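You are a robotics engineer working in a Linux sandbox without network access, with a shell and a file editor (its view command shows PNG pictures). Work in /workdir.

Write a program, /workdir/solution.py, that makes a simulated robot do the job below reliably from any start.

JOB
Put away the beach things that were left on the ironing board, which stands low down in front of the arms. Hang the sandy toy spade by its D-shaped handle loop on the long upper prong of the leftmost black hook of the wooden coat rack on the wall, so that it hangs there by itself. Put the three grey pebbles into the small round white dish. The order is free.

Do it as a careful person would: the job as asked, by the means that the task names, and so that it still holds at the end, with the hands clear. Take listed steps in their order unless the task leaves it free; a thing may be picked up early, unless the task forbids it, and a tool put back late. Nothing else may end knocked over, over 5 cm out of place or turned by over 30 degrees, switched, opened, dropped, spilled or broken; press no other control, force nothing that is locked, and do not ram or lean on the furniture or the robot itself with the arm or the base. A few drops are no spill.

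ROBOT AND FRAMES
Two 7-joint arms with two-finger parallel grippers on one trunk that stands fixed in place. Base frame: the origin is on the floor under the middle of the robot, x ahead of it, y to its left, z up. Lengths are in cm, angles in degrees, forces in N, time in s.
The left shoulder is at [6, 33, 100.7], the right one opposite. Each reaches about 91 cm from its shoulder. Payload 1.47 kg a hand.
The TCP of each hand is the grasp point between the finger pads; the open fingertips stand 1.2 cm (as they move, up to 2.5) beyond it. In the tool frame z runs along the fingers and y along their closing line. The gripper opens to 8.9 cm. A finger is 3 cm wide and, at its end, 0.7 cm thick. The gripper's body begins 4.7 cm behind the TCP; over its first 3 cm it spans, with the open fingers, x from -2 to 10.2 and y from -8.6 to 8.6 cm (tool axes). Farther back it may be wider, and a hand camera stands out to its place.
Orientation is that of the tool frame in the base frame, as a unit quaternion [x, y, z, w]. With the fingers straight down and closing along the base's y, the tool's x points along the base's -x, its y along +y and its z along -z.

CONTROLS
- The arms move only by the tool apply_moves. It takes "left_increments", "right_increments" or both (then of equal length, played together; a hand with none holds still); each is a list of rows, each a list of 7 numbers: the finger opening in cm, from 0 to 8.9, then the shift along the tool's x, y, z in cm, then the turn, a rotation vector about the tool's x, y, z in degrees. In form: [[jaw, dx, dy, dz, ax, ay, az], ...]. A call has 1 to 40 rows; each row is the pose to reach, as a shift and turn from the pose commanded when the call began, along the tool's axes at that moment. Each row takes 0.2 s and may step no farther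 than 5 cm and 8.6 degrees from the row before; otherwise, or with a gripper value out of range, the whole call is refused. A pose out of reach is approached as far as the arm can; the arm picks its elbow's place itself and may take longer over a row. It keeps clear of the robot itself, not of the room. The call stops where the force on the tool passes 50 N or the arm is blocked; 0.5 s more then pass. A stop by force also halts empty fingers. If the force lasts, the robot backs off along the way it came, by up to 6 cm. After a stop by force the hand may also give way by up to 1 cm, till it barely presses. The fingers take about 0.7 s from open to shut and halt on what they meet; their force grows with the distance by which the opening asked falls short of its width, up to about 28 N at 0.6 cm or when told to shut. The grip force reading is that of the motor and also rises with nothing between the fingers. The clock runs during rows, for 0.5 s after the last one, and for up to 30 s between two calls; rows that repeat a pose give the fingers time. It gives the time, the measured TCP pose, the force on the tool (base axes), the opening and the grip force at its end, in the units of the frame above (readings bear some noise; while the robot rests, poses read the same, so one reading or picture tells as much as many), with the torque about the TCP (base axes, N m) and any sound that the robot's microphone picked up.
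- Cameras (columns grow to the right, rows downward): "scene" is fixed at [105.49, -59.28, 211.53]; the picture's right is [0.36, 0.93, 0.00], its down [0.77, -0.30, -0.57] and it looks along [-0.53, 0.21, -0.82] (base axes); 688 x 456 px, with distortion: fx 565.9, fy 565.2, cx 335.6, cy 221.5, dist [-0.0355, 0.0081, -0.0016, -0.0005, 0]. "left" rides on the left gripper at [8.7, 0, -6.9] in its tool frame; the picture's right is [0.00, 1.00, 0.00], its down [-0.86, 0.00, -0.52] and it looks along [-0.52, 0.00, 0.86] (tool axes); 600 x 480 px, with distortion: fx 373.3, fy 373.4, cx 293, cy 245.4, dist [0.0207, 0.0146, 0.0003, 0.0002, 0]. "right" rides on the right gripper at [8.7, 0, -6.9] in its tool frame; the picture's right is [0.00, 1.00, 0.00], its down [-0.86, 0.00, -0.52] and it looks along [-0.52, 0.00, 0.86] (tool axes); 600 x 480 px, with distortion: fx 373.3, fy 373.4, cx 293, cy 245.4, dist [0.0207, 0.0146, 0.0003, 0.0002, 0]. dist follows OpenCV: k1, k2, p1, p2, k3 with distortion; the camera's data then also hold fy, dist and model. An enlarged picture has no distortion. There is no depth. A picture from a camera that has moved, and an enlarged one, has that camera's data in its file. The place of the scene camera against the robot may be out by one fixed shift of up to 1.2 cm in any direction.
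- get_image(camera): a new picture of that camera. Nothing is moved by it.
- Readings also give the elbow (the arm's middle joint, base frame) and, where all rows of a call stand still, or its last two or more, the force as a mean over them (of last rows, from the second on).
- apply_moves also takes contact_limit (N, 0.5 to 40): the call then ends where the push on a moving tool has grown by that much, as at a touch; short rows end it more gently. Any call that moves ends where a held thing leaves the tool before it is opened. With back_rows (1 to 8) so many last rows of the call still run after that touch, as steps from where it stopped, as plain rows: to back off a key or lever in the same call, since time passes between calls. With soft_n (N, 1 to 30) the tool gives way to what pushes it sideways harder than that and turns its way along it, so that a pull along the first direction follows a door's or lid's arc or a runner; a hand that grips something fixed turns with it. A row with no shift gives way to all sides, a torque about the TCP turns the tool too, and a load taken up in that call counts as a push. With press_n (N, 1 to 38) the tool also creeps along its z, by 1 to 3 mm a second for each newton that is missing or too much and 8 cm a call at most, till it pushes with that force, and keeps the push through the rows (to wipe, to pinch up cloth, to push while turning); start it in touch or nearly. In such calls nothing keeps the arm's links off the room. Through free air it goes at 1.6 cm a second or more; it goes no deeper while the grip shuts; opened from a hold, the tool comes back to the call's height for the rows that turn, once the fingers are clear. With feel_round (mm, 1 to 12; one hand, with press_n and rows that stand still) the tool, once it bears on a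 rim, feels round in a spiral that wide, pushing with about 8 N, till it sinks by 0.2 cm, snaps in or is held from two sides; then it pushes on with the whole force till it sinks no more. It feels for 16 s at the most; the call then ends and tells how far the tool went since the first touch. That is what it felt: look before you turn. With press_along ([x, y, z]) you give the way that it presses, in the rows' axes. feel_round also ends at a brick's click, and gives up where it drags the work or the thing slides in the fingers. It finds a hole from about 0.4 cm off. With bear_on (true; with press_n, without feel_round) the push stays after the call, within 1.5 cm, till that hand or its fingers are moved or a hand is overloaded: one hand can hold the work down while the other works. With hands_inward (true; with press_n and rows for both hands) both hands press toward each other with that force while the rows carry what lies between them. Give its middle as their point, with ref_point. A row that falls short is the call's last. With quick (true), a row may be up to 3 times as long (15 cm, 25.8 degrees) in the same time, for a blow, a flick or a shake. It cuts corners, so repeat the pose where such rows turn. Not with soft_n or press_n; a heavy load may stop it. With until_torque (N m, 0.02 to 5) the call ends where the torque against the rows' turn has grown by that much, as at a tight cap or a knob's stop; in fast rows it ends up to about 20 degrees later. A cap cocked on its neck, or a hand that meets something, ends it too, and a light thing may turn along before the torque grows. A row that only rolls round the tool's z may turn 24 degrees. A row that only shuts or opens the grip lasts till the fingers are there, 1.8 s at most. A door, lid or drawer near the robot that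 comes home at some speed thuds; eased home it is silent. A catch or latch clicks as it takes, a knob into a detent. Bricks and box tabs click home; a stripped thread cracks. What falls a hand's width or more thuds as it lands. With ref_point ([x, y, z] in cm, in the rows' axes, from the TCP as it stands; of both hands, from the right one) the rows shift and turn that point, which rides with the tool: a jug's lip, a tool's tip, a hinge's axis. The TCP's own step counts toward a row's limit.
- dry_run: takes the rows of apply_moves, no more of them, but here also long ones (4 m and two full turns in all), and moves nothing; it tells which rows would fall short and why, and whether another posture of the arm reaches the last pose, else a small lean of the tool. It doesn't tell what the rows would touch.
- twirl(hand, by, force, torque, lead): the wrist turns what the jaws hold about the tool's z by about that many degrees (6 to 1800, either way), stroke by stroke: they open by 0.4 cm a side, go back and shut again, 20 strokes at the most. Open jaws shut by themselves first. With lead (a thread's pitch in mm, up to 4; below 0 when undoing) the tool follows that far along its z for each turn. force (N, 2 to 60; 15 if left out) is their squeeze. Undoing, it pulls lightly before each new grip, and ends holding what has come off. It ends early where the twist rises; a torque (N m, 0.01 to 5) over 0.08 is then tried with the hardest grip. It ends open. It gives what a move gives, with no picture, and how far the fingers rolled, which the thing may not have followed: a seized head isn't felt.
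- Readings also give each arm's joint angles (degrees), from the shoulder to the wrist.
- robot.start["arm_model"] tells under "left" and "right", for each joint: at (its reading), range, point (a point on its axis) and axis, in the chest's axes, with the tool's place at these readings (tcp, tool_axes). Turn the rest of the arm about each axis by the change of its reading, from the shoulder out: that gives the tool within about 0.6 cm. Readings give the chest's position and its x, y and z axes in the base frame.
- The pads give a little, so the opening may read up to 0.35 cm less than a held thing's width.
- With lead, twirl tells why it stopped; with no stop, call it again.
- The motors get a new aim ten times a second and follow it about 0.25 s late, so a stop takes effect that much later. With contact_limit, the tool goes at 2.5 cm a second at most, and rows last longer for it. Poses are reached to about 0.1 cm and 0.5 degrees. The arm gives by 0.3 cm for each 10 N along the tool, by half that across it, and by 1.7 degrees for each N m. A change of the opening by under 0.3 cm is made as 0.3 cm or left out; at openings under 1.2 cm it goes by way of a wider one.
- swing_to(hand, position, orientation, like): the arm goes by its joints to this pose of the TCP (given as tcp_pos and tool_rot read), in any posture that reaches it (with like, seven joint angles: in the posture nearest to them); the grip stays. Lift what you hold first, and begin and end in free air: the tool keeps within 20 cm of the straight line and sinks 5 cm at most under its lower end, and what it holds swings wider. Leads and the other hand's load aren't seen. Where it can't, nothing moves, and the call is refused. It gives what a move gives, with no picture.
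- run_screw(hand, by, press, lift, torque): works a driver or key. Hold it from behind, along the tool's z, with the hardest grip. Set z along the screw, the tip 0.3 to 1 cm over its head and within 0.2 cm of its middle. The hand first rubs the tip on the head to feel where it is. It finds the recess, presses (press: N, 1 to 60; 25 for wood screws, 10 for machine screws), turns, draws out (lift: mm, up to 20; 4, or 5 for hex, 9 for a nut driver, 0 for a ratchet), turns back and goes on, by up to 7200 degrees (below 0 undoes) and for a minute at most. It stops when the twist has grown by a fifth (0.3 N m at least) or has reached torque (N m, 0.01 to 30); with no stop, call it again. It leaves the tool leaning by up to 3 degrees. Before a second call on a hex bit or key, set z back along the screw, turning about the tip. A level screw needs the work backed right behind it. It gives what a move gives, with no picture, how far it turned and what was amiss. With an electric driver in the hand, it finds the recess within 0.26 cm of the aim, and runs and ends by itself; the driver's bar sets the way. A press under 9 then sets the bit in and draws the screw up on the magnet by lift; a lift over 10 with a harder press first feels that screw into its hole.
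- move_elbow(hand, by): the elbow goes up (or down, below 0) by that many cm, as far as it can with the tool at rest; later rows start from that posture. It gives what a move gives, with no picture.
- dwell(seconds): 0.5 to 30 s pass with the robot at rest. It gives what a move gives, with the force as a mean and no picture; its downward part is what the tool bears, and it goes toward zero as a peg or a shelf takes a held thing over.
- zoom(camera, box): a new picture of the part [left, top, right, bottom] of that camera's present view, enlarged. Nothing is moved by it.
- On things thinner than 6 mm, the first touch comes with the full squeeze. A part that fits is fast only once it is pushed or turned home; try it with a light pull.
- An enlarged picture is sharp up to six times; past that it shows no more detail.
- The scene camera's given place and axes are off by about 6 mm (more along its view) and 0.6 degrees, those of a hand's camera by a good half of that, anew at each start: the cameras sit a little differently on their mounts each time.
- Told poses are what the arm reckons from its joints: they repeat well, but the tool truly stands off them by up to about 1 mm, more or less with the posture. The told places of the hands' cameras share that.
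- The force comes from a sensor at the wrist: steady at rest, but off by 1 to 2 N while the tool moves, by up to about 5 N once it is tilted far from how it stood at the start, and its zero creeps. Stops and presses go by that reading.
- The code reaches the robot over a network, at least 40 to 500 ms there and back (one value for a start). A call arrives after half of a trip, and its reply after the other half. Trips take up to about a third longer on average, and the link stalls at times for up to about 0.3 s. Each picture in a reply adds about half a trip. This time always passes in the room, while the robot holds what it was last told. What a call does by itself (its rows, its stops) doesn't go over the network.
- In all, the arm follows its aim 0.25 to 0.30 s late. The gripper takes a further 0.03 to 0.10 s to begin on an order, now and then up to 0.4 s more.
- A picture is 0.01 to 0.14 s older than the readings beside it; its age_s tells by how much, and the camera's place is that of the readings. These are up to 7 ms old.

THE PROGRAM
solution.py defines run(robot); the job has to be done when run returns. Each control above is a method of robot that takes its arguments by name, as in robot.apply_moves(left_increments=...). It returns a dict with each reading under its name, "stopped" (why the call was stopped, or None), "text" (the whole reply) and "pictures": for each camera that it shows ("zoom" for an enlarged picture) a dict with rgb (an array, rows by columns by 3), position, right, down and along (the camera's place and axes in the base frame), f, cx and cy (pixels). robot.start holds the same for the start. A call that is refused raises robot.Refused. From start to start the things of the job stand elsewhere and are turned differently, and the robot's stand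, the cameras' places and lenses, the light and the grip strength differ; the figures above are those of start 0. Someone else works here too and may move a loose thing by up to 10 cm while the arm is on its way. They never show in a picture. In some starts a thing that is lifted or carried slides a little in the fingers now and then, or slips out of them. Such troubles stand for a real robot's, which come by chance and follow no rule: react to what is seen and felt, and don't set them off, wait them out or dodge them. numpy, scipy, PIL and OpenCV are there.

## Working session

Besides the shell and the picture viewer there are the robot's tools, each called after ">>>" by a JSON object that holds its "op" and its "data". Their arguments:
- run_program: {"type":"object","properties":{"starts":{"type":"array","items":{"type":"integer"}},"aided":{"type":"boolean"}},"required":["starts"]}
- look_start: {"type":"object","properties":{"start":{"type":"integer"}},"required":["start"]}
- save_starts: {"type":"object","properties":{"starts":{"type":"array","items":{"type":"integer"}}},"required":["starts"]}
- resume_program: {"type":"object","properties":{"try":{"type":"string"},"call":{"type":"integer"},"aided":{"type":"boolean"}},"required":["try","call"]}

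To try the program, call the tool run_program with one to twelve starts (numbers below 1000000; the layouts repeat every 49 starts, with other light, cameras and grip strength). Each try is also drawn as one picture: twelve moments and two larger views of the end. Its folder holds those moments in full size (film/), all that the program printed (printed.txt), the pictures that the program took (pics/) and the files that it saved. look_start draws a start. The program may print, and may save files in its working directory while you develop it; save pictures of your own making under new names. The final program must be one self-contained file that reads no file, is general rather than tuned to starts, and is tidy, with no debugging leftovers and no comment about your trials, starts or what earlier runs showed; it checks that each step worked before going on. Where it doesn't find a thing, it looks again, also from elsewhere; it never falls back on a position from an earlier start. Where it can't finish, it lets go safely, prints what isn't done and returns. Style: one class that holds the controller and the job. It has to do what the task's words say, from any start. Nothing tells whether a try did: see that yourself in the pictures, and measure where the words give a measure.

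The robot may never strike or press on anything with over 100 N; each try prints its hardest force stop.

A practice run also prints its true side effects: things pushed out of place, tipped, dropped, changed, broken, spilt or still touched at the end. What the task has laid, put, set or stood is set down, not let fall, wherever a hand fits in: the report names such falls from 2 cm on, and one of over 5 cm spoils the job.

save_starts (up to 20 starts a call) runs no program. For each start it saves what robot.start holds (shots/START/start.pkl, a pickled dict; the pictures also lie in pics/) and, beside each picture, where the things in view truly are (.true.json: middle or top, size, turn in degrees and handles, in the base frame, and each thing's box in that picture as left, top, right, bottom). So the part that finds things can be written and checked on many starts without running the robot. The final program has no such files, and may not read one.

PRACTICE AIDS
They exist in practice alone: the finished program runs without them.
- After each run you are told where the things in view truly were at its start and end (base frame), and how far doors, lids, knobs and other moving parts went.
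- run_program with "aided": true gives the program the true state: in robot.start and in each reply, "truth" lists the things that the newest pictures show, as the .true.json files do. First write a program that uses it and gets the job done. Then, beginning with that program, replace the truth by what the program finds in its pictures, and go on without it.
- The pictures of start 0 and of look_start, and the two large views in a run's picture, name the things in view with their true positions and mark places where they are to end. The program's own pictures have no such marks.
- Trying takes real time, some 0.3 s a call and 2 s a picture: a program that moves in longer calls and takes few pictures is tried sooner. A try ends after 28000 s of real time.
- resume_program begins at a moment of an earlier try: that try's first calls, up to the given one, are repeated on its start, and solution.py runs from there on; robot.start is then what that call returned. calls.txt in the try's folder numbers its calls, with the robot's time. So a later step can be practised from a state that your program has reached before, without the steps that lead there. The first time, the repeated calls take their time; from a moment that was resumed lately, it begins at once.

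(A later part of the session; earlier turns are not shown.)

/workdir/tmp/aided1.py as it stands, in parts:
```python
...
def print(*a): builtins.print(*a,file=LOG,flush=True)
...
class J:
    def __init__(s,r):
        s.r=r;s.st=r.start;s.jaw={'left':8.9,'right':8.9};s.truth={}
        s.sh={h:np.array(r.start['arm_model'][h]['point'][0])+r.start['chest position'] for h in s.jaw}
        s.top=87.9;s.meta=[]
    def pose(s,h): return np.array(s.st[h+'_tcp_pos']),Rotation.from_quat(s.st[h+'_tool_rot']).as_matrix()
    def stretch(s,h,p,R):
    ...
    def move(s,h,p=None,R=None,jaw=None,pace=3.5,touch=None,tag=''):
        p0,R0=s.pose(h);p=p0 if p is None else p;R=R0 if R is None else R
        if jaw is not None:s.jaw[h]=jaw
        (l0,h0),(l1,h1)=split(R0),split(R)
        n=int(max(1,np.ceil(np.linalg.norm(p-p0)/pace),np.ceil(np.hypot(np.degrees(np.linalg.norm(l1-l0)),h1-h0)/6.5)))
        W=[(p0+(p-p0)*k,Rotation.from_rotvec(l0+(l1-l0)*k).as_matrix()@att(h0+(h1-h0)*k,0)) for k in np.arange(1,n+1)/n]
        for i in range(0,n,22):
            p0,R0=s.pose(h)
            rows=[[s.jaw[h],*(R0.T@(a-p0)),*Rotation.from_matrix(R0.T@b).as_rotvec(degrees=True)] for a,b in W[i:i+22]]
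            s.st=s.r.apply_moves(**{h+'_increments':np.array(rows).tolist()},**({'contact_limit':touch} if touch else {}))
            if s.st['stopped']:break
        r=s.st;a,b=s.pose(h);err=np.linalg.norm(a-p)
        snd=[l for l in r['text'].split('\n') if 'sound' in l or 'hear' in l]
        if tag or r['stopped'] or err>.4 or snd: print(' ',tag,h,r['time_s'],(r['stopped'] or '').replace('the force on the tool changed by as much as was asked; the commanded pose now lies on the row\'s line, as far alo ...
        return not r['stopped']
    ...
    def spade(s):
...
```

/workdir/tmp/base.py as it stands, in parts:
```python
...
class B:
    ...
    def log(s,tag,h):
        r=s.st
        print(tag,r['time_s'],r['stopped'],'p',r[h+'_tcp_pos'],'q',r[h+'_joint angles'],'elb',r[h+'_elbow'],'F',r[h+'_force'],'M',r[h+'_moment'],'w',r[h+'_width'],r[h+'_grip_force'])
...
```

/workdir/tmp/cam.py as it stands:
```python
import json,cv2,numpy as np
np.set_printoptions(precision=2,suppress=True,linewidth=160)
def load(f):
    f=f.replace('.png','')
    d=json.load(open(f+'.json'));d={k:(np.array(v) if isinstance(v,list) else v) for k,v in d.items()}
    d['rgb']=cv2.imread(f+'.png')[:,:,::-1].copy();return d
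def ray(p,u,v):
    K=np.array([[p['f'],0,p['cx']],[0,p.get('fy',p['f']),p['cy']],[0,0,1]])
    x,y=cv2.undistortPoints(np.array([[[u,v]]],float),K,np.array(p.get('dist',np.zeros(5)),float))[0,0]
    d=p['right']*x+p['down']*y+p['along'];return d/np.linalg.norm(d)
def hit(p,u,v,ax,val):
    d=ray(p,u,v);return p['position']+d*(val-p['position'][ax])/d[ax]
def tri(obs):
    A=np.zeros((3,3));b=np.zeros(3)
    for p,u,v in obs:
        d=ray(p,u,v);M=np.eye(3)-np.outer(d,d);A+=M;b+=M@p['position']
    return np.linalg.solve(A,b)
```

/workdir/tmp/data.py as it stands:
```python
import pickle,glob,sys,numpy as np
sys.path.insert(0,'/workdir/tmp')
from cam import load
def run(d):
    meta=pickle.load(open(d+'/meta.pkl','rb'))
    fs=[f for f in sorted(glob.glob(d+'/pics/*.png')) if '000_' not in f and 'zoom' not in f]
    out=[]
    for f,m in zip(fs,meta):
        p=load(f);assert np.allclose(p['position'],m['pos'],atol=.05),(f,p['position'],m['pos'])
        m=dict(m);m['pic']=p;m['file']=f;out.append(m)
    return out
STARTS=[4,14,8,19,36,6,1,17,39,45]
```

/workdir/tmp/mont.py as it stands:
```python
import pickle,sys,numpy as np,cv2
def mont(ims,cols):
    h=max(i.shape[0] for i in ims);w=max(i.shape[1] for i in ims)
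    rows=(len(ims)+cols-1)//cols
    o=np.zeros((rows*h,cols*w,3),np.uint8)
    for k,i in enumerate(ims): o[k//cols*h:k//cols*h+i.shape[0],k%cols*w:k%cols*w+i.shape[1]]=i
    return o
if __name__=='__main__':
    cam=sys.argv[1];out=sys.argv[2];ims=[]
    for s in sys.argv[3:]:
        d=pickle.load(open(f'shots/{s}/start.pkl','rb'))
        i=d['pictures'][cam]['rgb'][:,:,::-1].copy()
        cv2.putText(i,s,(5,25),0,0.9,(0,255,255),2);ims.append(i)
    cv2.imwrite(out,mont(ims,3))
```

View /workdir/tmp/a.png

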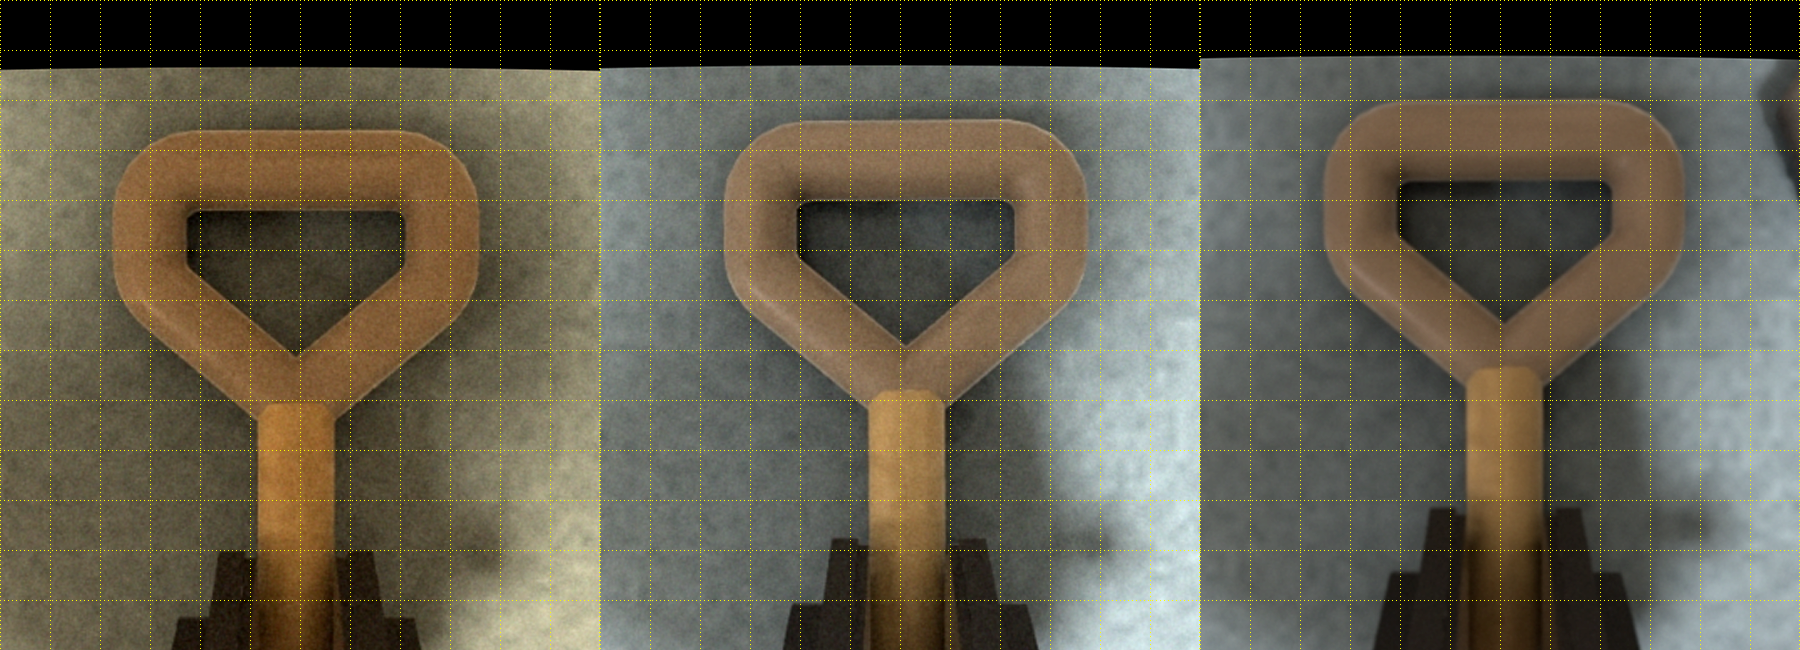

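```bash
cd /workdir; cat > tmp/v1.py <<'E'
from itertools import product
from types import SimpleNamespace
import cv2, numpy as np
from scipy.spatial import ConvexHull
from scipy.spatial.transform import Rotation
UP=np.array([0.,0.,1.])
def unit(v): return v/np.linalg.norm(v,axis=-1,keepdims=True)
def level(h):
    a=np.radians(h);return np.stack([np.cos(a),np.sin(a),np.zeros_like(a)],-1)
def bearing(v): return np.degrees(np.arctan2(v[1],v[0]))
def fingertip(w): return np.sqrt(5.5**2-(w/2-0.9)**2)-3.0
def stroke(a,b,radius,count):
    """rows: point, direction, radius"""
    a,b=np.array(a,float),np.array(b,float)
    return np.c_[np.linspace(a,b,count),np.tile(unit(b-a),(count,1)),np.full(count,radius)]
def make_view(pic,tcp,tool,w,mount=np.zeros(3)):
    logs=np.log(cv2.GaussianBlur(pic['rgb'].astype(np.float32),(0,0),0.9)+4)
    v=SimpleNamespace(eye=np.array(pic['position'])+tool@mount,axes=np.array([pic['right'],pic['down'],pic['along']]),
        focal=np.array([pic['f'],pic['fy']]),centre=np.array([pic['cx'],pic['cy']]),dist=np.array(pic['dist']),tcp=tcp,tool=tool,w=w,rgb=pic['rgb'])
    v.light=logs.mean(2)
    v.warmth=cv2.GaussianBlur(logs@np.float32([1,-1.25,.25]),(0,0),1.2)
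    v.colour=np.dstack([v.light,3*(logs[...,0]-logs[...,2])])
    return v
def project(v,P,eye=None):
    c=(P-(v.eye if eye is None else eye))@v.axes.T
    x=c[...,:2]/np.maximum(c[...,2:],1e-3);r=(x*x).sum(-1,keepdims=True)
    return x*(1+v.dist[0]*r+v.dist[1]*r*r)*v.focal+v.centre
def sample(img,px):
    flat=np.clip(px,-9,9999).reshape(-1,px.shape[-2],2).astype(np.float32)
    out=cv2.remap(np.asarray(img,np.float32),flat,None,cv2.INTER_LINEAR,borderValue=(np.nan,)*4)
    return out.reshape(px.shape[:-1]+img.shape[2:])
def edges(v,pts,dirs,radius,reach,img=None):
    side=unit(np.cross(dirs,pts-v.eye))
    img=v.colour if img is None else img
    a,b=(sample(img,project(v,pts+side*(radius+k*reach)[...,None])) for k in(-1,1))
    step=np.linalg.norm(a-b,axis=-1)
    return np.nan_to_num(step/(step+.25),nan=.25)
def climb(score,start,steps,rounds=5,n=5):
    best=np.array(start,float);steps=np.array(steps,float)
    grid=np.array(list(product(np.arange(n)-n//2,repeat=len(best))))
    for k in range(rounds):
        trial=best+grid*steps/2**k;s=score(trial,.5**k);best=trial[np.argmax(s)]
    return best,s.max()
def finger_outline(w):
    t=fingertip(w);y=w/2
    one=np.vstack([stroke([-1.55,y,t-3.2],[-1.55,y,t-.4],0,8),stroke([-1.2,y,t],[1.2,y,t],0,8),
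        stroke([1.45,y+.1,t-.1],[1.45,y+.6,t-.1],0,6),stroke([1.55,y+.7,t-.4],[1.55,y+.7,t-1.1],0,4)])
    return np.vstack([one,one*[1,-1,1,1,-1,1,1]])
def calibrate(v):
    o=finger_outline(v.w)
    def score(trial,scale):
        P=v.tcp+(o[:,:3]-trial[:,None])@v.tool.T
        return edges(v,P,o[:,3:6]@v.tool.T,o[:,6],max(.15*scale,.03),v.light[...,None]).mean(-1)
    return climb(score,np.zeros(3),[.22]*3,5,9)
E
cat > tmp/t1.py <<'E'
from data import *
from v1 import *
from mont import mont
import time
ims=[];al=[]
for s in STARTS:
    R=run(f'/workdir/runs/011_start{s}')
    for hand in('left','right'):
        res=[]
        for k,m in enumerate(R):
            if m['hand']!=hand or m['w']<4.5 or len(res)>=6:continue
            v=make_view(m['pic'],*m['pose'],m['w']);t=time.time();o,sc=calibrate(v);res.append('%d(%.0f) %s %.2f'%(k,m['w'],np.round(o,2),sc))
            if k in(2,3):
                al.append(o)
                if s in(4,14,36,6):
                    i=cv2.resize(np.clip(v.rgb[:,:,::-1]*1.5,0,255).astype(np.uint8),None,fx=2,fy=2)
                    for u in project(v,v.tcp+(finger_outline(v.w)[:,:3]-o)@v.tool.T):cv2.circle(i,tuple(int(x) for x in u*2+1),1,(0,255,255),-1)
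                    ims.append(i[520:900,280:920])
        print(s,hand,' | '.join(res[:4]))
print(np.mean(al,0),np.std(al,0),time.time()-t)
cv2.imwrite('/workdir/tmp/a.png',mont(ims,3))
E
cd tmp; python3 t1.py
```

```text
4 left 0(9) [-0.63  0.38  0.47] 0.67 | 2(5) [-0.62  0.4   0.5 ] 0.69
4 right 1(9) [0.15 0.23 0.32] 0.65 | 3(5) [0.11 0.23 0.34] 0.67 | 4(9) [0.04 0.15 0.38] 0.69 | 5(9) [0.01 0.04 0.4 ] 0.69
14 left 0(9) [ 0.14 -0.07 -0.27] 0.68 | 2(5) [ 0.14 -0.1  -0.26] 0.65
14 right 1(9) [ 0.25 -0.03 -0.03] 0.66 | 3(5) [0.23 0.04 0.01] 0.70 | 4(9) [0.21 0.   0.1 ] 0.67 | 5(9) [0.26 0.07 0.07] 0.66
8 left 0(9) [-0.1  -0.14  0.16] 0.65 | 2(5) [ 0.01 -0.11  0.21] 0.67 | 20(6) [-0.08 -0.01  0.18] 0.66 | 25(6) [ 0.03 -0.15  0.21] 0.69
8 right 1(9) [ 0.   -0.36 -0.15] 0.67 | 3(5) [-0.03 -0.29 -0.1 ] 0.69 | 4(9) [ 0.12 -0.18 -0.06] 0.67 | 5(9) [ 0.11 -0.14 -0.11] 0.72
19 left 0(9) [ 0.04  0.26 -0.15] 0.67 | 2(5) [0.   0.21 0.06] 0.66
19 right 1(9) [-0.11  0.15  0.06] 0.61 | 3(5) [-0.15  0.12  0.06] 0.64 | 4(9) [-0.11  0.21  0.15] 0.68 | 5(9) [-0.22  0.15  0.22] 0.68
36 left 0(9) [-0.11 -0.32  0.69] 0.65 | 2(5) [-0.07 -0.33  0.66] 0.65 | 22(6) [-0.12 -0.29  0.76] 0.62
36 right 1(9) [-0.15 -0.33 -0.41] 0.66 | 3(5) [-0.11 -0.26 -0.43] 0.65 | 4(9) [-0.07 -0.14 -0.47] 0.68 | 5(9) [-0.04 -0.12 -0.41] 0.67
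6 left 0(9) [-0.38  0.29  0.23] 0.62 | 2(5) [-0.38  0.22  0.36] 0.64 | 22(6) [-0.36  0.28  0.41] 0.68 | 24(6) [-0.44  0.28  0.41] 0.66
6 right 1(9) [-0.33 -0.03  0.77] 0.67 | 3(5) [-0.29 -0.03  0.76] 0.69 | 4(9) [-0.36 -0.14  0.84] 0.63 | 5(9) [-0.45 -0.21  0.85] 0.65
1 left 0(9) [-0.25 -0.12  0.16] 0.67 | 2(5) [-0.19 -0.19  0.16] 0.66 | 22(6) [-0.11 -0.15  0.12] 0.66
1 right 1(9) [-0.3   0.18  0.11] 0.69 | 3(5) [-0.37  0.16  0.16] 0.66 | 4(9) [-0.44  0.12  0.25] 0.72 | 5(9) [-0.4   0.15  0.28] 0.71
17 left 0(9) [-0.15 -0.01 -0.07] 0.69 | 2(5) [-0.11 -0.01  0.1 ] 0.65
17 right 1(9) [-0.48 -0.36  0.19] 0.67 | 3(5) [-0.45 -0.37  0.21] 0.66 | 4(9) [-0.4  -0.36  0.25] 0.66 | 5(9) [-0.47 -0.36  0.26] 0.64
39 left 0(9) [-0.26 -0.07  0.25] 0.68 | 2(5) [-0.23 -0.03  0.22] 0.70 | 17(6) [-0.18 -0.08  0.3 ] 0.71 | 19(6) [-0.21 -0.04  0.33] 0.69
39 right 1(9) [-0.4   0.45  0.4 ] 0.66 | 3(5) [-0.38  0.48  0.4 ] 0.66 | 4(9) [-0.51  0.26  0.48] 0.67 | 5(9) [-0.59  0.23  0.48] 0.70
45 left 0(9) [ 0.1   0.06 -0.29] 0.68 | 2(5) [ 0.12  0.01 -0.37] 0.64 | 22(6) [ 0.19  0.   -0.41] 0.62
45 right 1(9) [ 0.38  0.45 -0.4 ] 0.69 | 3(5) [ 0.44  0.45 -0.44] 0.68 | 4(9) [ 0.32  0.29 -0.29] 0.69 | 5(9) [ 0.26  0.21 -0.28] 0.66
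[-0.12  0.03  0.13] [0.25 0.25 0.33] 0.06145310401916504
```

View /workdir/tmp/a.png

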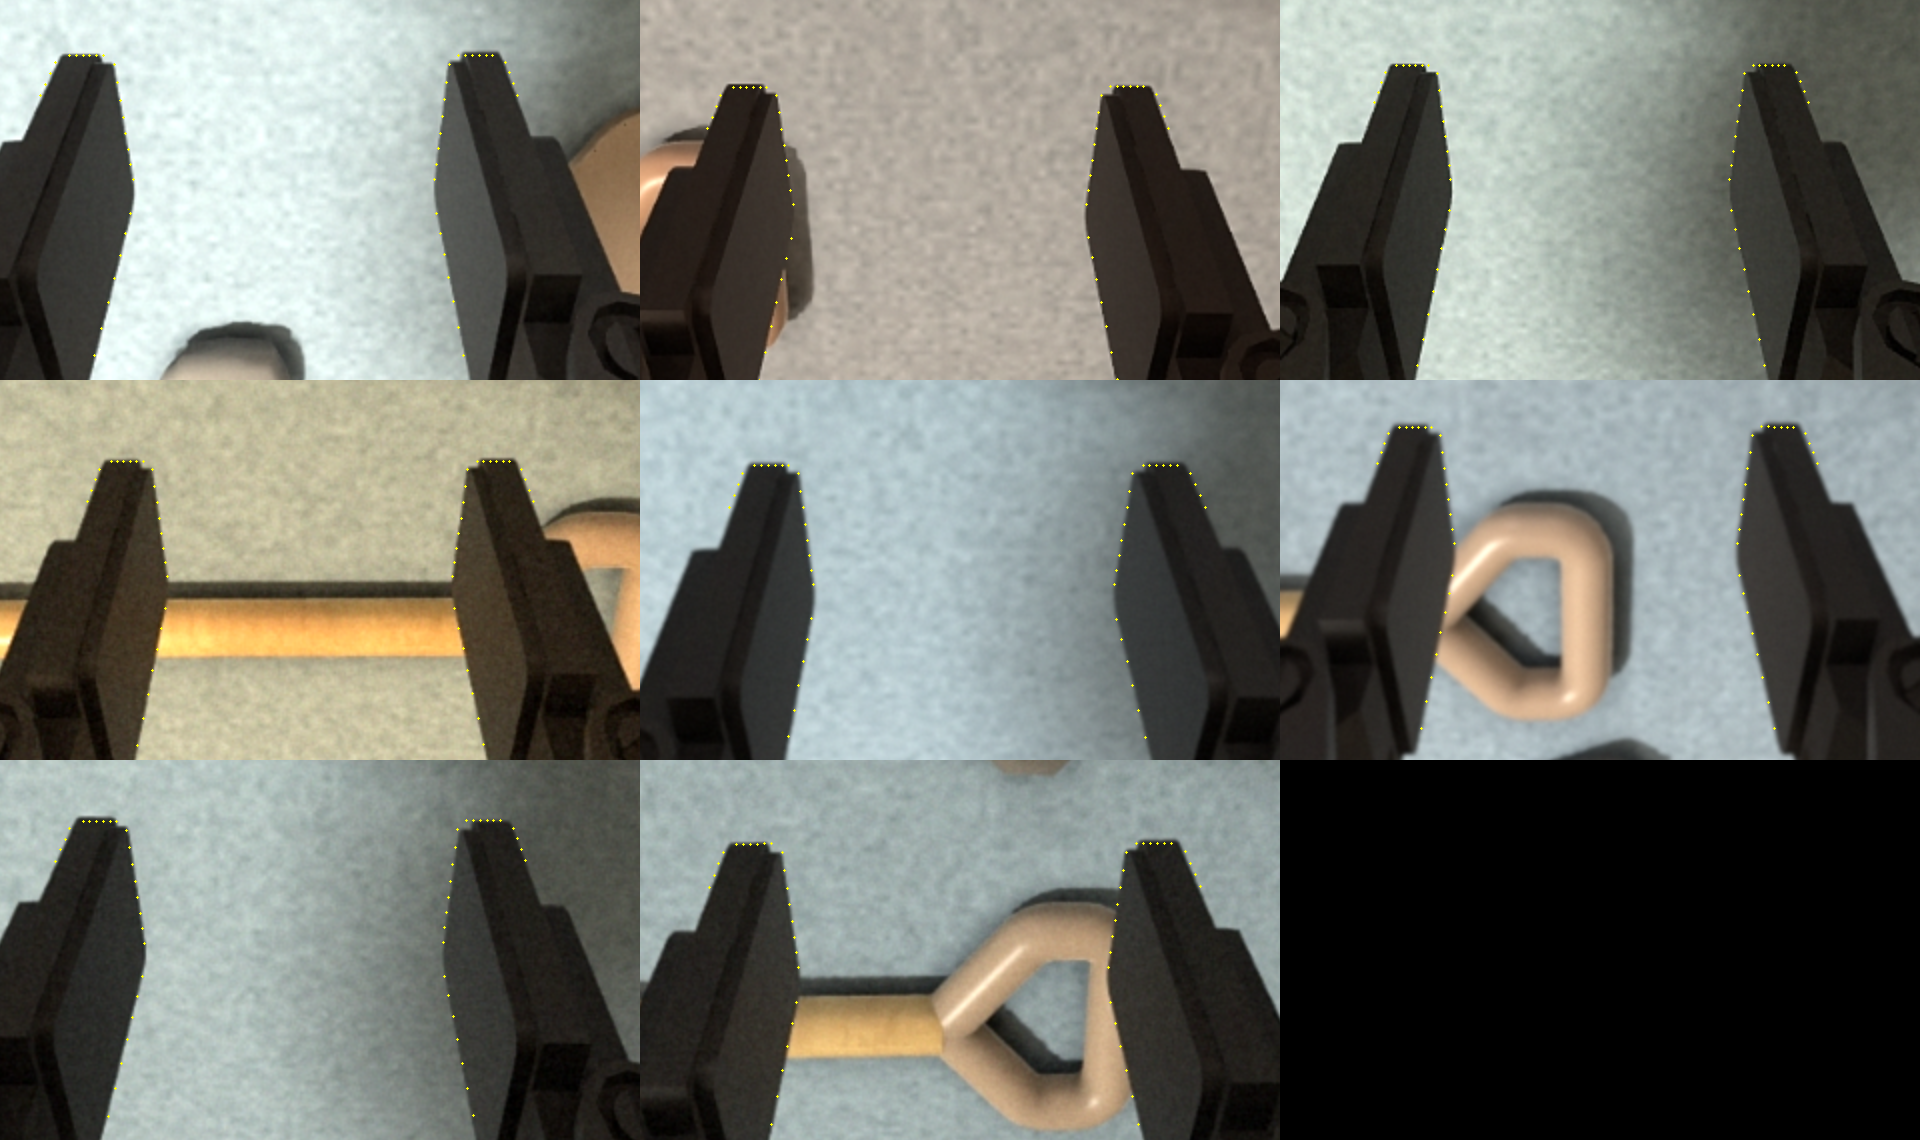

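```bash
cd /workdir/tmp; grep -h -A3 "in hand \[" ../runs/011_start{14,36,17,45,39,8,6}/log.txt | grep "^  in hand" | cut -c1-50 | paste - - - - | head -20; grep -h "   [a-h] in hand" ../runs/011_start{14,8,6}/log.txt | cut -c1-90; python3 - <<'E'
from data import *
for s in (14,36):
    for k,m in enumerate(run(f'/workdir/runs/011_start{s}')[:14]):
        p,R=m['pose'];c=m['pic']
        print(s,k,m['hand'],R.T@(c['position']-p),np.round(R.T@c['along'],3),np.round(R.T@c['right'],3))
E
head -20 ../runs/011_start14/calls.txt
```

```text
  in hand [ 0.02 -0.06  1.67] -43.0 0	  in hand [ 0.1  -0.11  1.73] 1	  in hand [ 0.04 -0.06  1.74] 98.0 0	  in hand [0.07 0.01 1.87] 122.0 0
  in hand [-0.12 -0.12  1.78] 1	  in hand [ 0.   -0.07  1.64] 66.0 0	  in hand [-0.16 -0.16  1.64] 0	  in hand [0.02 0.07 1.75] -94.0 0
  in hand [-0.03  0.04  1.72] 9	  in hand [-0.65  0.32  1.91] -119.0 0	  in hand [-0.61  0.32  1.85] 1	  in hand [0.01 0.   1.67] 140.0 0
  in hand [0.03 0.06 1.61] 10	  in hand [0.03 0.02 1.64] -102.0 0	  in hand [ 0.07 -0.05  1.56] 1	  in hand [-0.05  0.01  1.7 ] 29.0 0
  in hand [-0.19 -0.02  1.65] 26.0 0	  in hand [-0.01 -0.06  1.66] 26.0 0	  in hand [ 0.03 -0.01  1.68] 0	  in hand [ 0.06 -0.01  1.74] 174.0 0
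  in hand [ 0.04 -0.13  1.76] 0	  in hand [-0.18 -0.06  1.85] -46.0 0	  in hand [-0.2  -0.13  1.81] 5	  in hand [ 0.04 -0.01  1.71] -153.0 0
  in hand [ 0.03 -0.04  1.77] 32	  in hand [-0.01  0.06  1.66] 114.0 0	  in hand [ 0.03 -0.01  1.64] 4	  in hand [-0.35 -0.02  1.97] 89.0 0
  in hand [-0.33 -0.02  1.94] 10	  in hand [-1.24  0.29  1.64] -140.0 1	  in hand [-1.    0.2   1.78] -162.0 0	  in hand [-0.93  0.15  1.77] 35
  in hand [-0.03  0.09  1.75] -113.0 0	  in hand [-0.24  0.03  1.88] -157.0 0	  in hand [-0.24 -0.04  1.88] 5	  in hand [-0.93  0.02  1.7 ] -161.0 0
  in hand [-0.08 -0.    1.87] -151.0 0	  in hand [-0.22 -0.14  1.8 ] 20	  in hand [ 0.02 -0.01  1.69] -5.0 0	  in hand [ 0.05 -0.09  1.71] 30
  in hand [-0.63 -0.    1.88] -5.0 0	  in hand [-0.55 -0.02  1.93] 23.0 0	  in hand [-0.55  0.06  1.9 ] 13	  in hand [0.02 0.05 1.78] -156.0 0
  in hand [-0.09  0.05  1.71] 1	  in hand [ 0.07 -0.07  1.73] -72.0 0	  in hand [0.17 0.02 1.77] -24.0 0	  in hand [0.14 0.18 1.83] 0
  in hand [-0.01  0.03  1.71] 99.0 0	  in hand [0.09 0.03 1.64] 0		
   a in hand [-6.52  0.11 -1.2 ] 0.0 0 [49.9, -16.5, 88.7]
   b in hand [-6.53  0.05 -1.27] 0.0 0 [49.9, -16.5, 93.7]
   d in hand [-6.77  0.06 -0.78] 0.0 64 [30.2, -51.8, 150.4]
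   e in hand [-6.77  0.04 -0.84] 0.0 64 [29.9, -63.3, 153.8]
   f in hand [-6.74  0.06 -0.77] 0.0 64 [30.0, -66.7, 149.9]
   g in hand [-6.8   0.01 -0.9 ] 0.0 71 [29.9, -68.6, 148.6]
   h in hand [-12.46  -0.04  13.72] -1.0 70 [29.9, -68.9, 148.0]
   a in hand [-6.52  0.06 -1.17] 0.0 0 [60.0, -6.5, 88.7]
   b in hand [-6.47  0.03 -1.17] 0.0 0 [59.9, -6.6, 93.6]
   d in hand [-6.59  0.05 -1.17] -4.0 61 [40.2, -41.2, 150.6]
   e in hand [-6.68  0.04 -1.21] -3.0 61 [40.0, -53.0, 153.8]
   f in hand [-6.65  0.01 -1.11] -4.0 61 [40.0, -56.3, 150.1]
   g in hand [-6.66  0.01 -1.16] -4.0 69 [40.1, -58.4, 148.5]
   h in hand [-12.21  -0.03  13.37] -4.0 68 [40.1, -58.6, 148.1]
   a in hand [-6.65  0.01 -1.21] 0.0 0 [45.0, -11.4, 88.7]
   b in hand [-6.64 -0.04 -1.2 ] 0.0 0 [45.0, -11.5, 93.6]
   d in hand [-6.64  0.12 -1.14] 0.0 60 [25.0, -46.1, 150.4]
   e in hand [-6.68  0.11 -1.09] 0.0 60 [24.9, -58.0, 153.9]
   f in hand [-6.65  0.05 -1.12] 0.0 60 [25.0, -61.3, 150.1]
   g in hand [-6.7   0.05 -1.16] 0.0 68 [25.0, -63.2, 148.4]
   h in hand [-12.11   0.05  13.4 ] 0.0 67 [25.0, -63.4, 148.1]
14 0 left [ 8.77  0.01 -6.99] [-0.52 -0.    0.86] [-0.  1.  0.]
14 1 right [ 8.7  -0.01 -6.92] [-0.52 -0.    0.86] [-0.  1.  0.]
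14 2 left [ 8.75  0.02 -7.03] [-0.52  0.    0.86] [ 0.  1. -0.]
14 3 right [ 8.68 -0.09 -6.91] [-0.52  0.    0.86] [-0.  1. -0.]
14 4 right [ 8.73 -0.05 -7.02] [-0.52 -0.    0.86] [0. 1. 0.]
14 5 right [ 8.69 -0.16 -7.  ] [-0.52  0.    0.86] [ 0.  1. -0.]
14 6 right [ 8.69 -0.07 -7.05] [-0.52 -0.    0.86] [-0.  1.  0.]
14 7 right [ 8.68 -0.08 -7.05] [-0.52  0.    0.86] [ 0.  1. -0.]
14 8 right [ 8.63 -0.09 -6.95] [-0.52  0.    0.85] [ 0.  1. -0.]
14 9 right [ 8.6  -0.04 -6.98] [-0.52  0.    0.85] [ 0.  1. -0.]
14 10 right [ 8.6  -0.04 -6.98] [-0.52  0.    0.85] [ 0.  1. -0.]
14 11 right [ 8.6  -0.05 -6.98] [-0.52 -0.    0.86] [-0.  1. -0.]
14 12 right [ 8.66 -0.06 -7.01] [-0.52  0.    0.86] [ 0.  1. -0.]
14 13 right [ 8.65 -0.01 -7.06] [-0.52 -0.    0.86] [0. 1. 0.]
36 0 left [ 8.7   0.04 -7.09] [-0.52 -0.    0.85] [-0.  1.  0.]
36 1 right [ 8.69  0.17 -6.88] [-0.52  0.    0.86] [ 0.  1. -0.]
36 2 left [ 8.66  0.07 -7.06] [-0.52 -0.    0.85] [-0.  1.  0.]
36 3 right [ 8.7   0.13 -6.9 ] [-0.52 -0.    0.85] [-0.  1.  0.]
36 4 right [ 8.6  -0.05 -6.84] [-0.52  0.    0.86] [ 0.  1. -0.]
36 5 right [ 8.6  -0.08 -6.89] [-0.52  0.    0.85] [ 0.  1. -0.]
36 6 right [ 8.6  -0.06 -6.79] [-0.52  0.    0.86] [0. 1. 0.]
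36 7 right [ 8.59 -0.2  -6.91] [-0.52  0.01  0.86] [ 0.  1. -0.]
36 8 right [ 8.83 -0.1  -6.75] [-0.52  0.    0.85] [ 0.  1. -0.]
36 9 right [ 8.78 -0.08 -6.86] [-0.52  0.    0.85] [-0.  1. -0.]
36 10 right [ 8.78 -0.08 -6.86] [-0.52  0.    0.85] [-0.  1. -0.]
36 11 right [ 8.77 -0.07 -6.89] [-0.52  0.    0.86] [-0.  1. -0.]
36 12 right [ 8.67 -0.02 -6.8 ] [-0.52  0.    0.85] [-0.  1. -0.]
36 13 right [ 8.61 -0.09 -6.85] [-0.52  0.    0.86] [ 0.  1. -0.]
1 3.4 s swing_to
2 7.2 s swing_to
3 10.2 s apply_moves
4 10.3 s get_image
5 13.4 s apply_moves
6 13.6 s get_image
7 16.9 s apply_moves
8 17.0 s get_image
9 19.8 s apply_moves
10 22.9 s apply_moves
11 23.1 s get_image
12 25.7 s apply_moves
13 31.0 s apply_moves
14 32.0 s apply_moves
15 32.1 s get_image
16 33.7 s apply_moves
17 33.8 s get_image
18 36.3 s apply_moves
19 36.4 s get_image
20 36.5 s zoom
```

```bash
cd /workdir; cat > tmp/core.py <<'E'
"""Hang the toy spade on the leftmost coat hook and put the three pebbles into the dish.

Lengths are in cm and angles in degrees, in the base frame unless noted. The tool's
attitude is given as a heading (the side on which its camera rides) and a tilt (0 with
the fingers straight down, 90 with the fingers level along the heading).
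"""
from itertools import product
from types import SimpleNamespace

import cv2
import numpy as np
from scipy.spatial import ConvexHull
from scipy.spatial.transform import Rotation

HANDS = ("left", "right")
UP = np.array([0.0, 0.0, 1.0])

# The robot.
OPEN = 8.9
CAMERA = np.array([8.7, 0.0, -6.9])  # in the tool frame
WRIST_BACK, WRIST_ASIDE, ARM_SPAN = 24.7, 7.6, 63.3
ELBOW_UP = [0, -22, 0, 95, 0, 108, 0]

# The things. Places on the spade are counted from the loop's bar toward the blade.
PEBBLES, PEBBLE_HEIGHT, PEBBLE_AREA = 3, 1.8, 11.0
DISH_HEIGHT, DISH_RIM, DISH_WALL, DISH_FOOT, DISH_FLOOR = 4.2, 4.0, 0.15, 3.7, 0.6
TUBE, LOOP_HALF, LOOP_SIDE, LOOP_END = 0.75, 2.92, 2.25, 4.65
BLADE_START, BLADE_END, BLADE_HALF = 22.6, 33.7, 4.0
HOOK_HEIGHT, PRONG_SLOPE, PRONG_KNOB = 9.7, 49.5, 0.6

CARRY = 5.0  # how far above the board a pebble is carried


def unit(vector):
    return vector / np.linalg.norm(vector, axis=-1, keepdims=True)


def level(heading):
    """The level unit vector(s) of the heading(s)."""
    angle = np.radians(heading)
    return np.stack([np.cos(angle), np.sin(angle), np.zeros_like(angle)], axis=-1)


def bearing(vector):
    return np.degrees(np.arctan2(vector[1], vector[0]))


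def wrap(angle):
    return (angle + 180) % 360 - 180


def apart(first, second):
    """The level distance between points."""
    return np.linalg.norm((first - second)[..., :2], axis=-1)


def attitude(heading, tilt):
    return Rotation.from_euler("ZY", [heading, -tilt], degrees=True).as_matrix() * [1, -1, -1]


def fingertip(opening):
    """How far the fingertips stand beyond the TCP."""
    return np.sqrt(5.5 ** 2 - (opening / 2 - 0.9) ** 2) - 3.0


def stroke(start, end, radius, count):
    """Outline rows (point, direction, radius) for both edges of a straight tube."""
    start, end = np.array(start, float), np.array(end, float)
    points, way = np.linspace(start, end, count), np.tile(unit(end - start), (count, 1))
    return np.vstack([np.c_[points, side * way, np.full(count, radius)] for side in (1, -1)])


def mirrored(outline):
    return np.vstack([outline, outline * [1, -1, 1, 1, -1, 1, 1]])


def climb(score, start, steps, count=5, rounds=5):
    """Maximise score(candidates, fineness) on ever finer grids; gives the best and its score."""
    best = np.array(start, float)
    grid = np.array(list(product(np.arange(count) - count // 2, repeat=len(best))))
    for fineness in 0.5 ** np.arange(rounds):
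        candidates = best + grid * steps * fineness
        scores = score(candidates, fineness)
        best = candidates[np.argmax(scores)]
    return best, scores.max()


class BeachThings:
    """The controller and the job. A step that can't be done raises RuntimeError."""

    def __init__(self, robot):
        self.robot = robot
        self.state = dict(robot.start)
        chest = np.array(self.state["chest position"])
        self.shoulder = {hand: chest + self.state["arm_model"][hand]["point"][0] for hand in HANDS}
        self.inward = {"left": level(-90.0), "right": level(90.0)}
        self.jaw = dict.fromkeys(HANDS, OPEN)
        self.mount = dict.fromkeys(HANDS, CAMERA)
        self.top = self.corners = self.sides = None  # the board
        self.spade = self.dish = self.hook = None
        self.pebbles = []  # those on the board
        self.load = None  # what a hand holds
        self.hung = False
        self.in_dish = 0

    # ---------------------------------------------------------------- moving

    def call(self, control, **arguments):
        reply = getattr(self.robot, control)(**arguments)
        self.state.update(reply)
        return reply

    def pose(self, hand):
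        tool = Rotation.from_quat(self.state[hand + "_tool_rot"]).as_matrix()
        return np.array(self.state[hand + "_tcp_pos"]), tool

    def width(self, hand):
        return self.state[hand + "_width"]

    def holds(self, hand):
        return self.jaw[hand] == 0 and self.width(hand) > 1.0

    def reaches(self, hand, point, tool):
        wrist = point - WRIST_BACK * tool[:, 2] - self.shoulder[hand]
        along = wrist @ tool[:, 2]
        return np.hypot(along, np.sqrt(wrist @ wrist - along ** 2) - WRIST_ASIDE) <= ARM_SPAN

    def lean_and_roll(self, hand, point, tool):
        """The tool's lean from straight down, and its heading within the wrist's range."""
        axis = np.cross(tool[:, 2], UP)
        sine = np.linalg.norm(axis)
        lean = axis / max(sine, 1e-9) * np.arctan2(sine, -tool[2, 2])
        outward = bearing(point - WRIST_BACK * tool[:, 2] - self.shoulder[hand])
        heading = bearing(Rotation.from_rotvec(-lean).apply(tool[:, 0]))
        return lean, outward + wrap(heading - outward)

    def move(self, hand, point=None, tool=None, jaw=None, pace=3.5, touch=None):
        """Take the TCP along a straight line, pace cm a row; True if it got to the end."""
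        start, start_tool = self.pose(hand)
        point = start if point is None else point
        tool = start_tool if tool is None else tool
        self.jaw[hand] = self.jaw[hand] if jaw is None else jaw
        lean0, roll0 = self.lean_and_roll(hand, start, start_tool)
        lean1, roll1 = self.lean_and_roll(hand, point, tool)
        turn = np.hypot(np.degrees(np.linalg.norm(lean1 - lean0)), roll1 - roll0)
        count = int(np.ceil(max(1, np.linalg.norm(point - start) / pace, turn / 6.5)))
        path = [(start + (point - start) * part,
                 Rotation.from_rotvec(lean0 + (lean1 - lean0) * part).as_matrix()
                 @ attitude(roll0 + (roll1 - roll0) * part, 0))
                for part in np.arange(1, count + 1) / count]
        for first in range(0, count, 24):
            here, axes = self.pose(hand)
            stretch = path[first:first + 24]
            rows = [[self.jaw[hand], *(axes.T @ (to - here)),
                     *Rotation.from_matrix(axes.T @ turned).as_rotvec(degrees=True)]
                    for to, turned in stretch]
            guard = {"contact_limit": touch} if touch else {}
            reply = self.call("apply_moves", **{hand + "_increments": np.array(rows).tolist()}, **guard)
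            if reply["stopped"] or np.linalg.norm(self.pose(hand)[0] - stretch[-1][0]) > 1.0:
                return False
        return True

    def rise(self, hand, height):
        """Lift the TCP straight up to this height, or as far as the arm reaches."""
        point, tool = self.pose(hand)
        lift = height - point[2]
        while lift > 0 and not self.reaches(hand, point + lift * UP, tool):
            lift -= 0.5
        return lift <= 0 or self.move(hand, point + lift * UP, pace=1.5)

    def mend_posture(self, hand):
        """Swing the arm back to its elbow-up posture if it has left that."""
        joints = self.state[hand + "_joint angles"]
        if abs(joints[2]) > 20 or abs(joints[6]) > 90:
            point, tool = self.pose(hand)
            try:
                self.call("swing_to", hand=hand, position=point.tolist(), like=ELBOW_UP,
                          orientation=Rotation.from_matrix(tool).as_quat().tolist())
            except self.robot.Refused:
                self.call("move_elbow", hand=hand, by=20)

    def park(self, hand):
        home = self.shoulder[hand] + [28, 0, 23] + 3 * self.inward[hand]
        if np.linalg.norm(self.pose(hand)[0] - home) > 1:
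            if self.top is not None:
                self.rise(hand, self.top + 10)
            self.move(hand, home, attitude(0, 0), jaw=OPEN)
        self.mend_posture(hand)

    def make_room(self, hand):
        self.park("left" if hand == "right" else "right")

    def look_from(self, hand, eye, heading, tilt):
        """A view from this place of the camera, or from the nearest that the arm reaches."""
        tool = attitude(heading, tilt)
        point = eye - tool @ CAMERA
        while not self.reaches(hand, point, tool):
            point = point + unit(self.shoulder[hand] + WRIST_BACK * tool[:, 2] - point)
        self.move(hand, point, tool, jaw=OPEN)
        return self.look(hand)

    # ---------------------------------------------------------------- pictures

    def look(self, hand):
        """A picture from the hand's camera, with its geometry and the channels worked on."""
        picture = self.call("get_image", camera=hand)["pictures"][hand]
        tcp, tool = self.pose(hand)
        view = SimpleNamespace(
            hand=hand, tcp=tcp, tool=tool, eye=tcp + tool @ self.mount[hand],
            axes=np.array([picture["right"], picture["down"], picture["along"]]),
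            focal=np.array([picture["f"], picture["fy"]]),
            centre=np.array([picture["cx"], picture["cy"]]), dist=np.array(picture["dist"]))
        logs = np.log(cv2.GaussianBlur(picture["rgb"].astype(np.float32), (0, 0), 0.9) + 4)
        view.light = logs.mean(axis=2)
        view.colour = np.dstack([view.light, 3 * (logs[..., 0] - logs[..., 2])])
        # Red against green tells the things from the blue cover; the blue term evens out shadows.
        view.warmth = cv2.GaussianBlur(logs @ np.float32([1, -1.25, 0.25]), (0, 0), 1.2)
        view.clear = ~self.shape(view, [tcp + part @ tool.T for part in self.hand_parts(hand)], 9)
        return view

    def hand_parts(self, hand):
        """Corners of the boxes, in the tool frame, that hide the room from the hand's camera."""
        half, tip = self.width(hand) / 2, fingertip(self.width(hand))
        boxes = [((-1.6, 1.6), (half, half + 0.8), (tip, tip - 4.5)),
                 ((-0.8, 0.8), (half, half + 1.4), (tip - 0.8, tip - 4.5)),
                 ((-1.6, 2.0), (half - 0.3, half + 2.2), (tip - 3.6, -4.7))]
        parts = [np.array(list(product(*box))) * [1, side, 1] for box in boxes for side in (1, -1)]
        parts.append(np.array(list(product((-2, 2), (-8.6, 8.6), (-4.0, -4.7)))))
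        if self.holds(hand):
            parts.append(self.load.inside + list(product((-2.2, 2.2), (-half, half), (-0.9, 0.9))))
        return parts

    @staticmethod
    def project(view, points):
        local = (points - view.eye) @ view.axes.T
        flat = local[..., :2] / np.maximum(local[..., 2:], 1e-3)
        radial = np.minimum((flat ** 2).sum(axis=-1, keepdims=True), 4)
        pixels = flat * (1 + view.dist[0] * radial + view.dist[1] * radial ** 2) * view.focal
        return np.clip(pixels + view.centre, -9000, 9000)

    @staticmethod
    def rays(view, pixels):
        bent = (pixels - view.centre) / view.focal
        flat = bent
        for _ in range(3):
            radial = (flat ** 2).sum(axis=-1, keepdims=True)
            flat = bent / (1 + view.dist[0] * radial + view.dist[1] * radial ** 2)
        return unit(flat @ view.axes[:2] + view.axes[2])

    def on_level(self, view, pixels, height):
        """Where the pixels' rays meet the level plane at this height."""
        rays = self.rays(view, pixels)
        return view.eye + rays * (height - view.eye[2]) / np.minimum(rays[..., 2:], -1e-3)

    def sample(self, view, image, points):
        """The image's values where the points show; NaN outside the picture."""
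        pixels = self.project(view, points).reshape(-1, points.shape[-2], 2).astype(np.float32)
        values = cv2.remap(image.astype(np.float32), pixels, None, cv2.INTER_LINEAR,
                           borderValue=(np.nan,) * 4)
        return values.reshape(points.shape[:-1] + image.shape[2:])

    def shape(self, view, solids, border):
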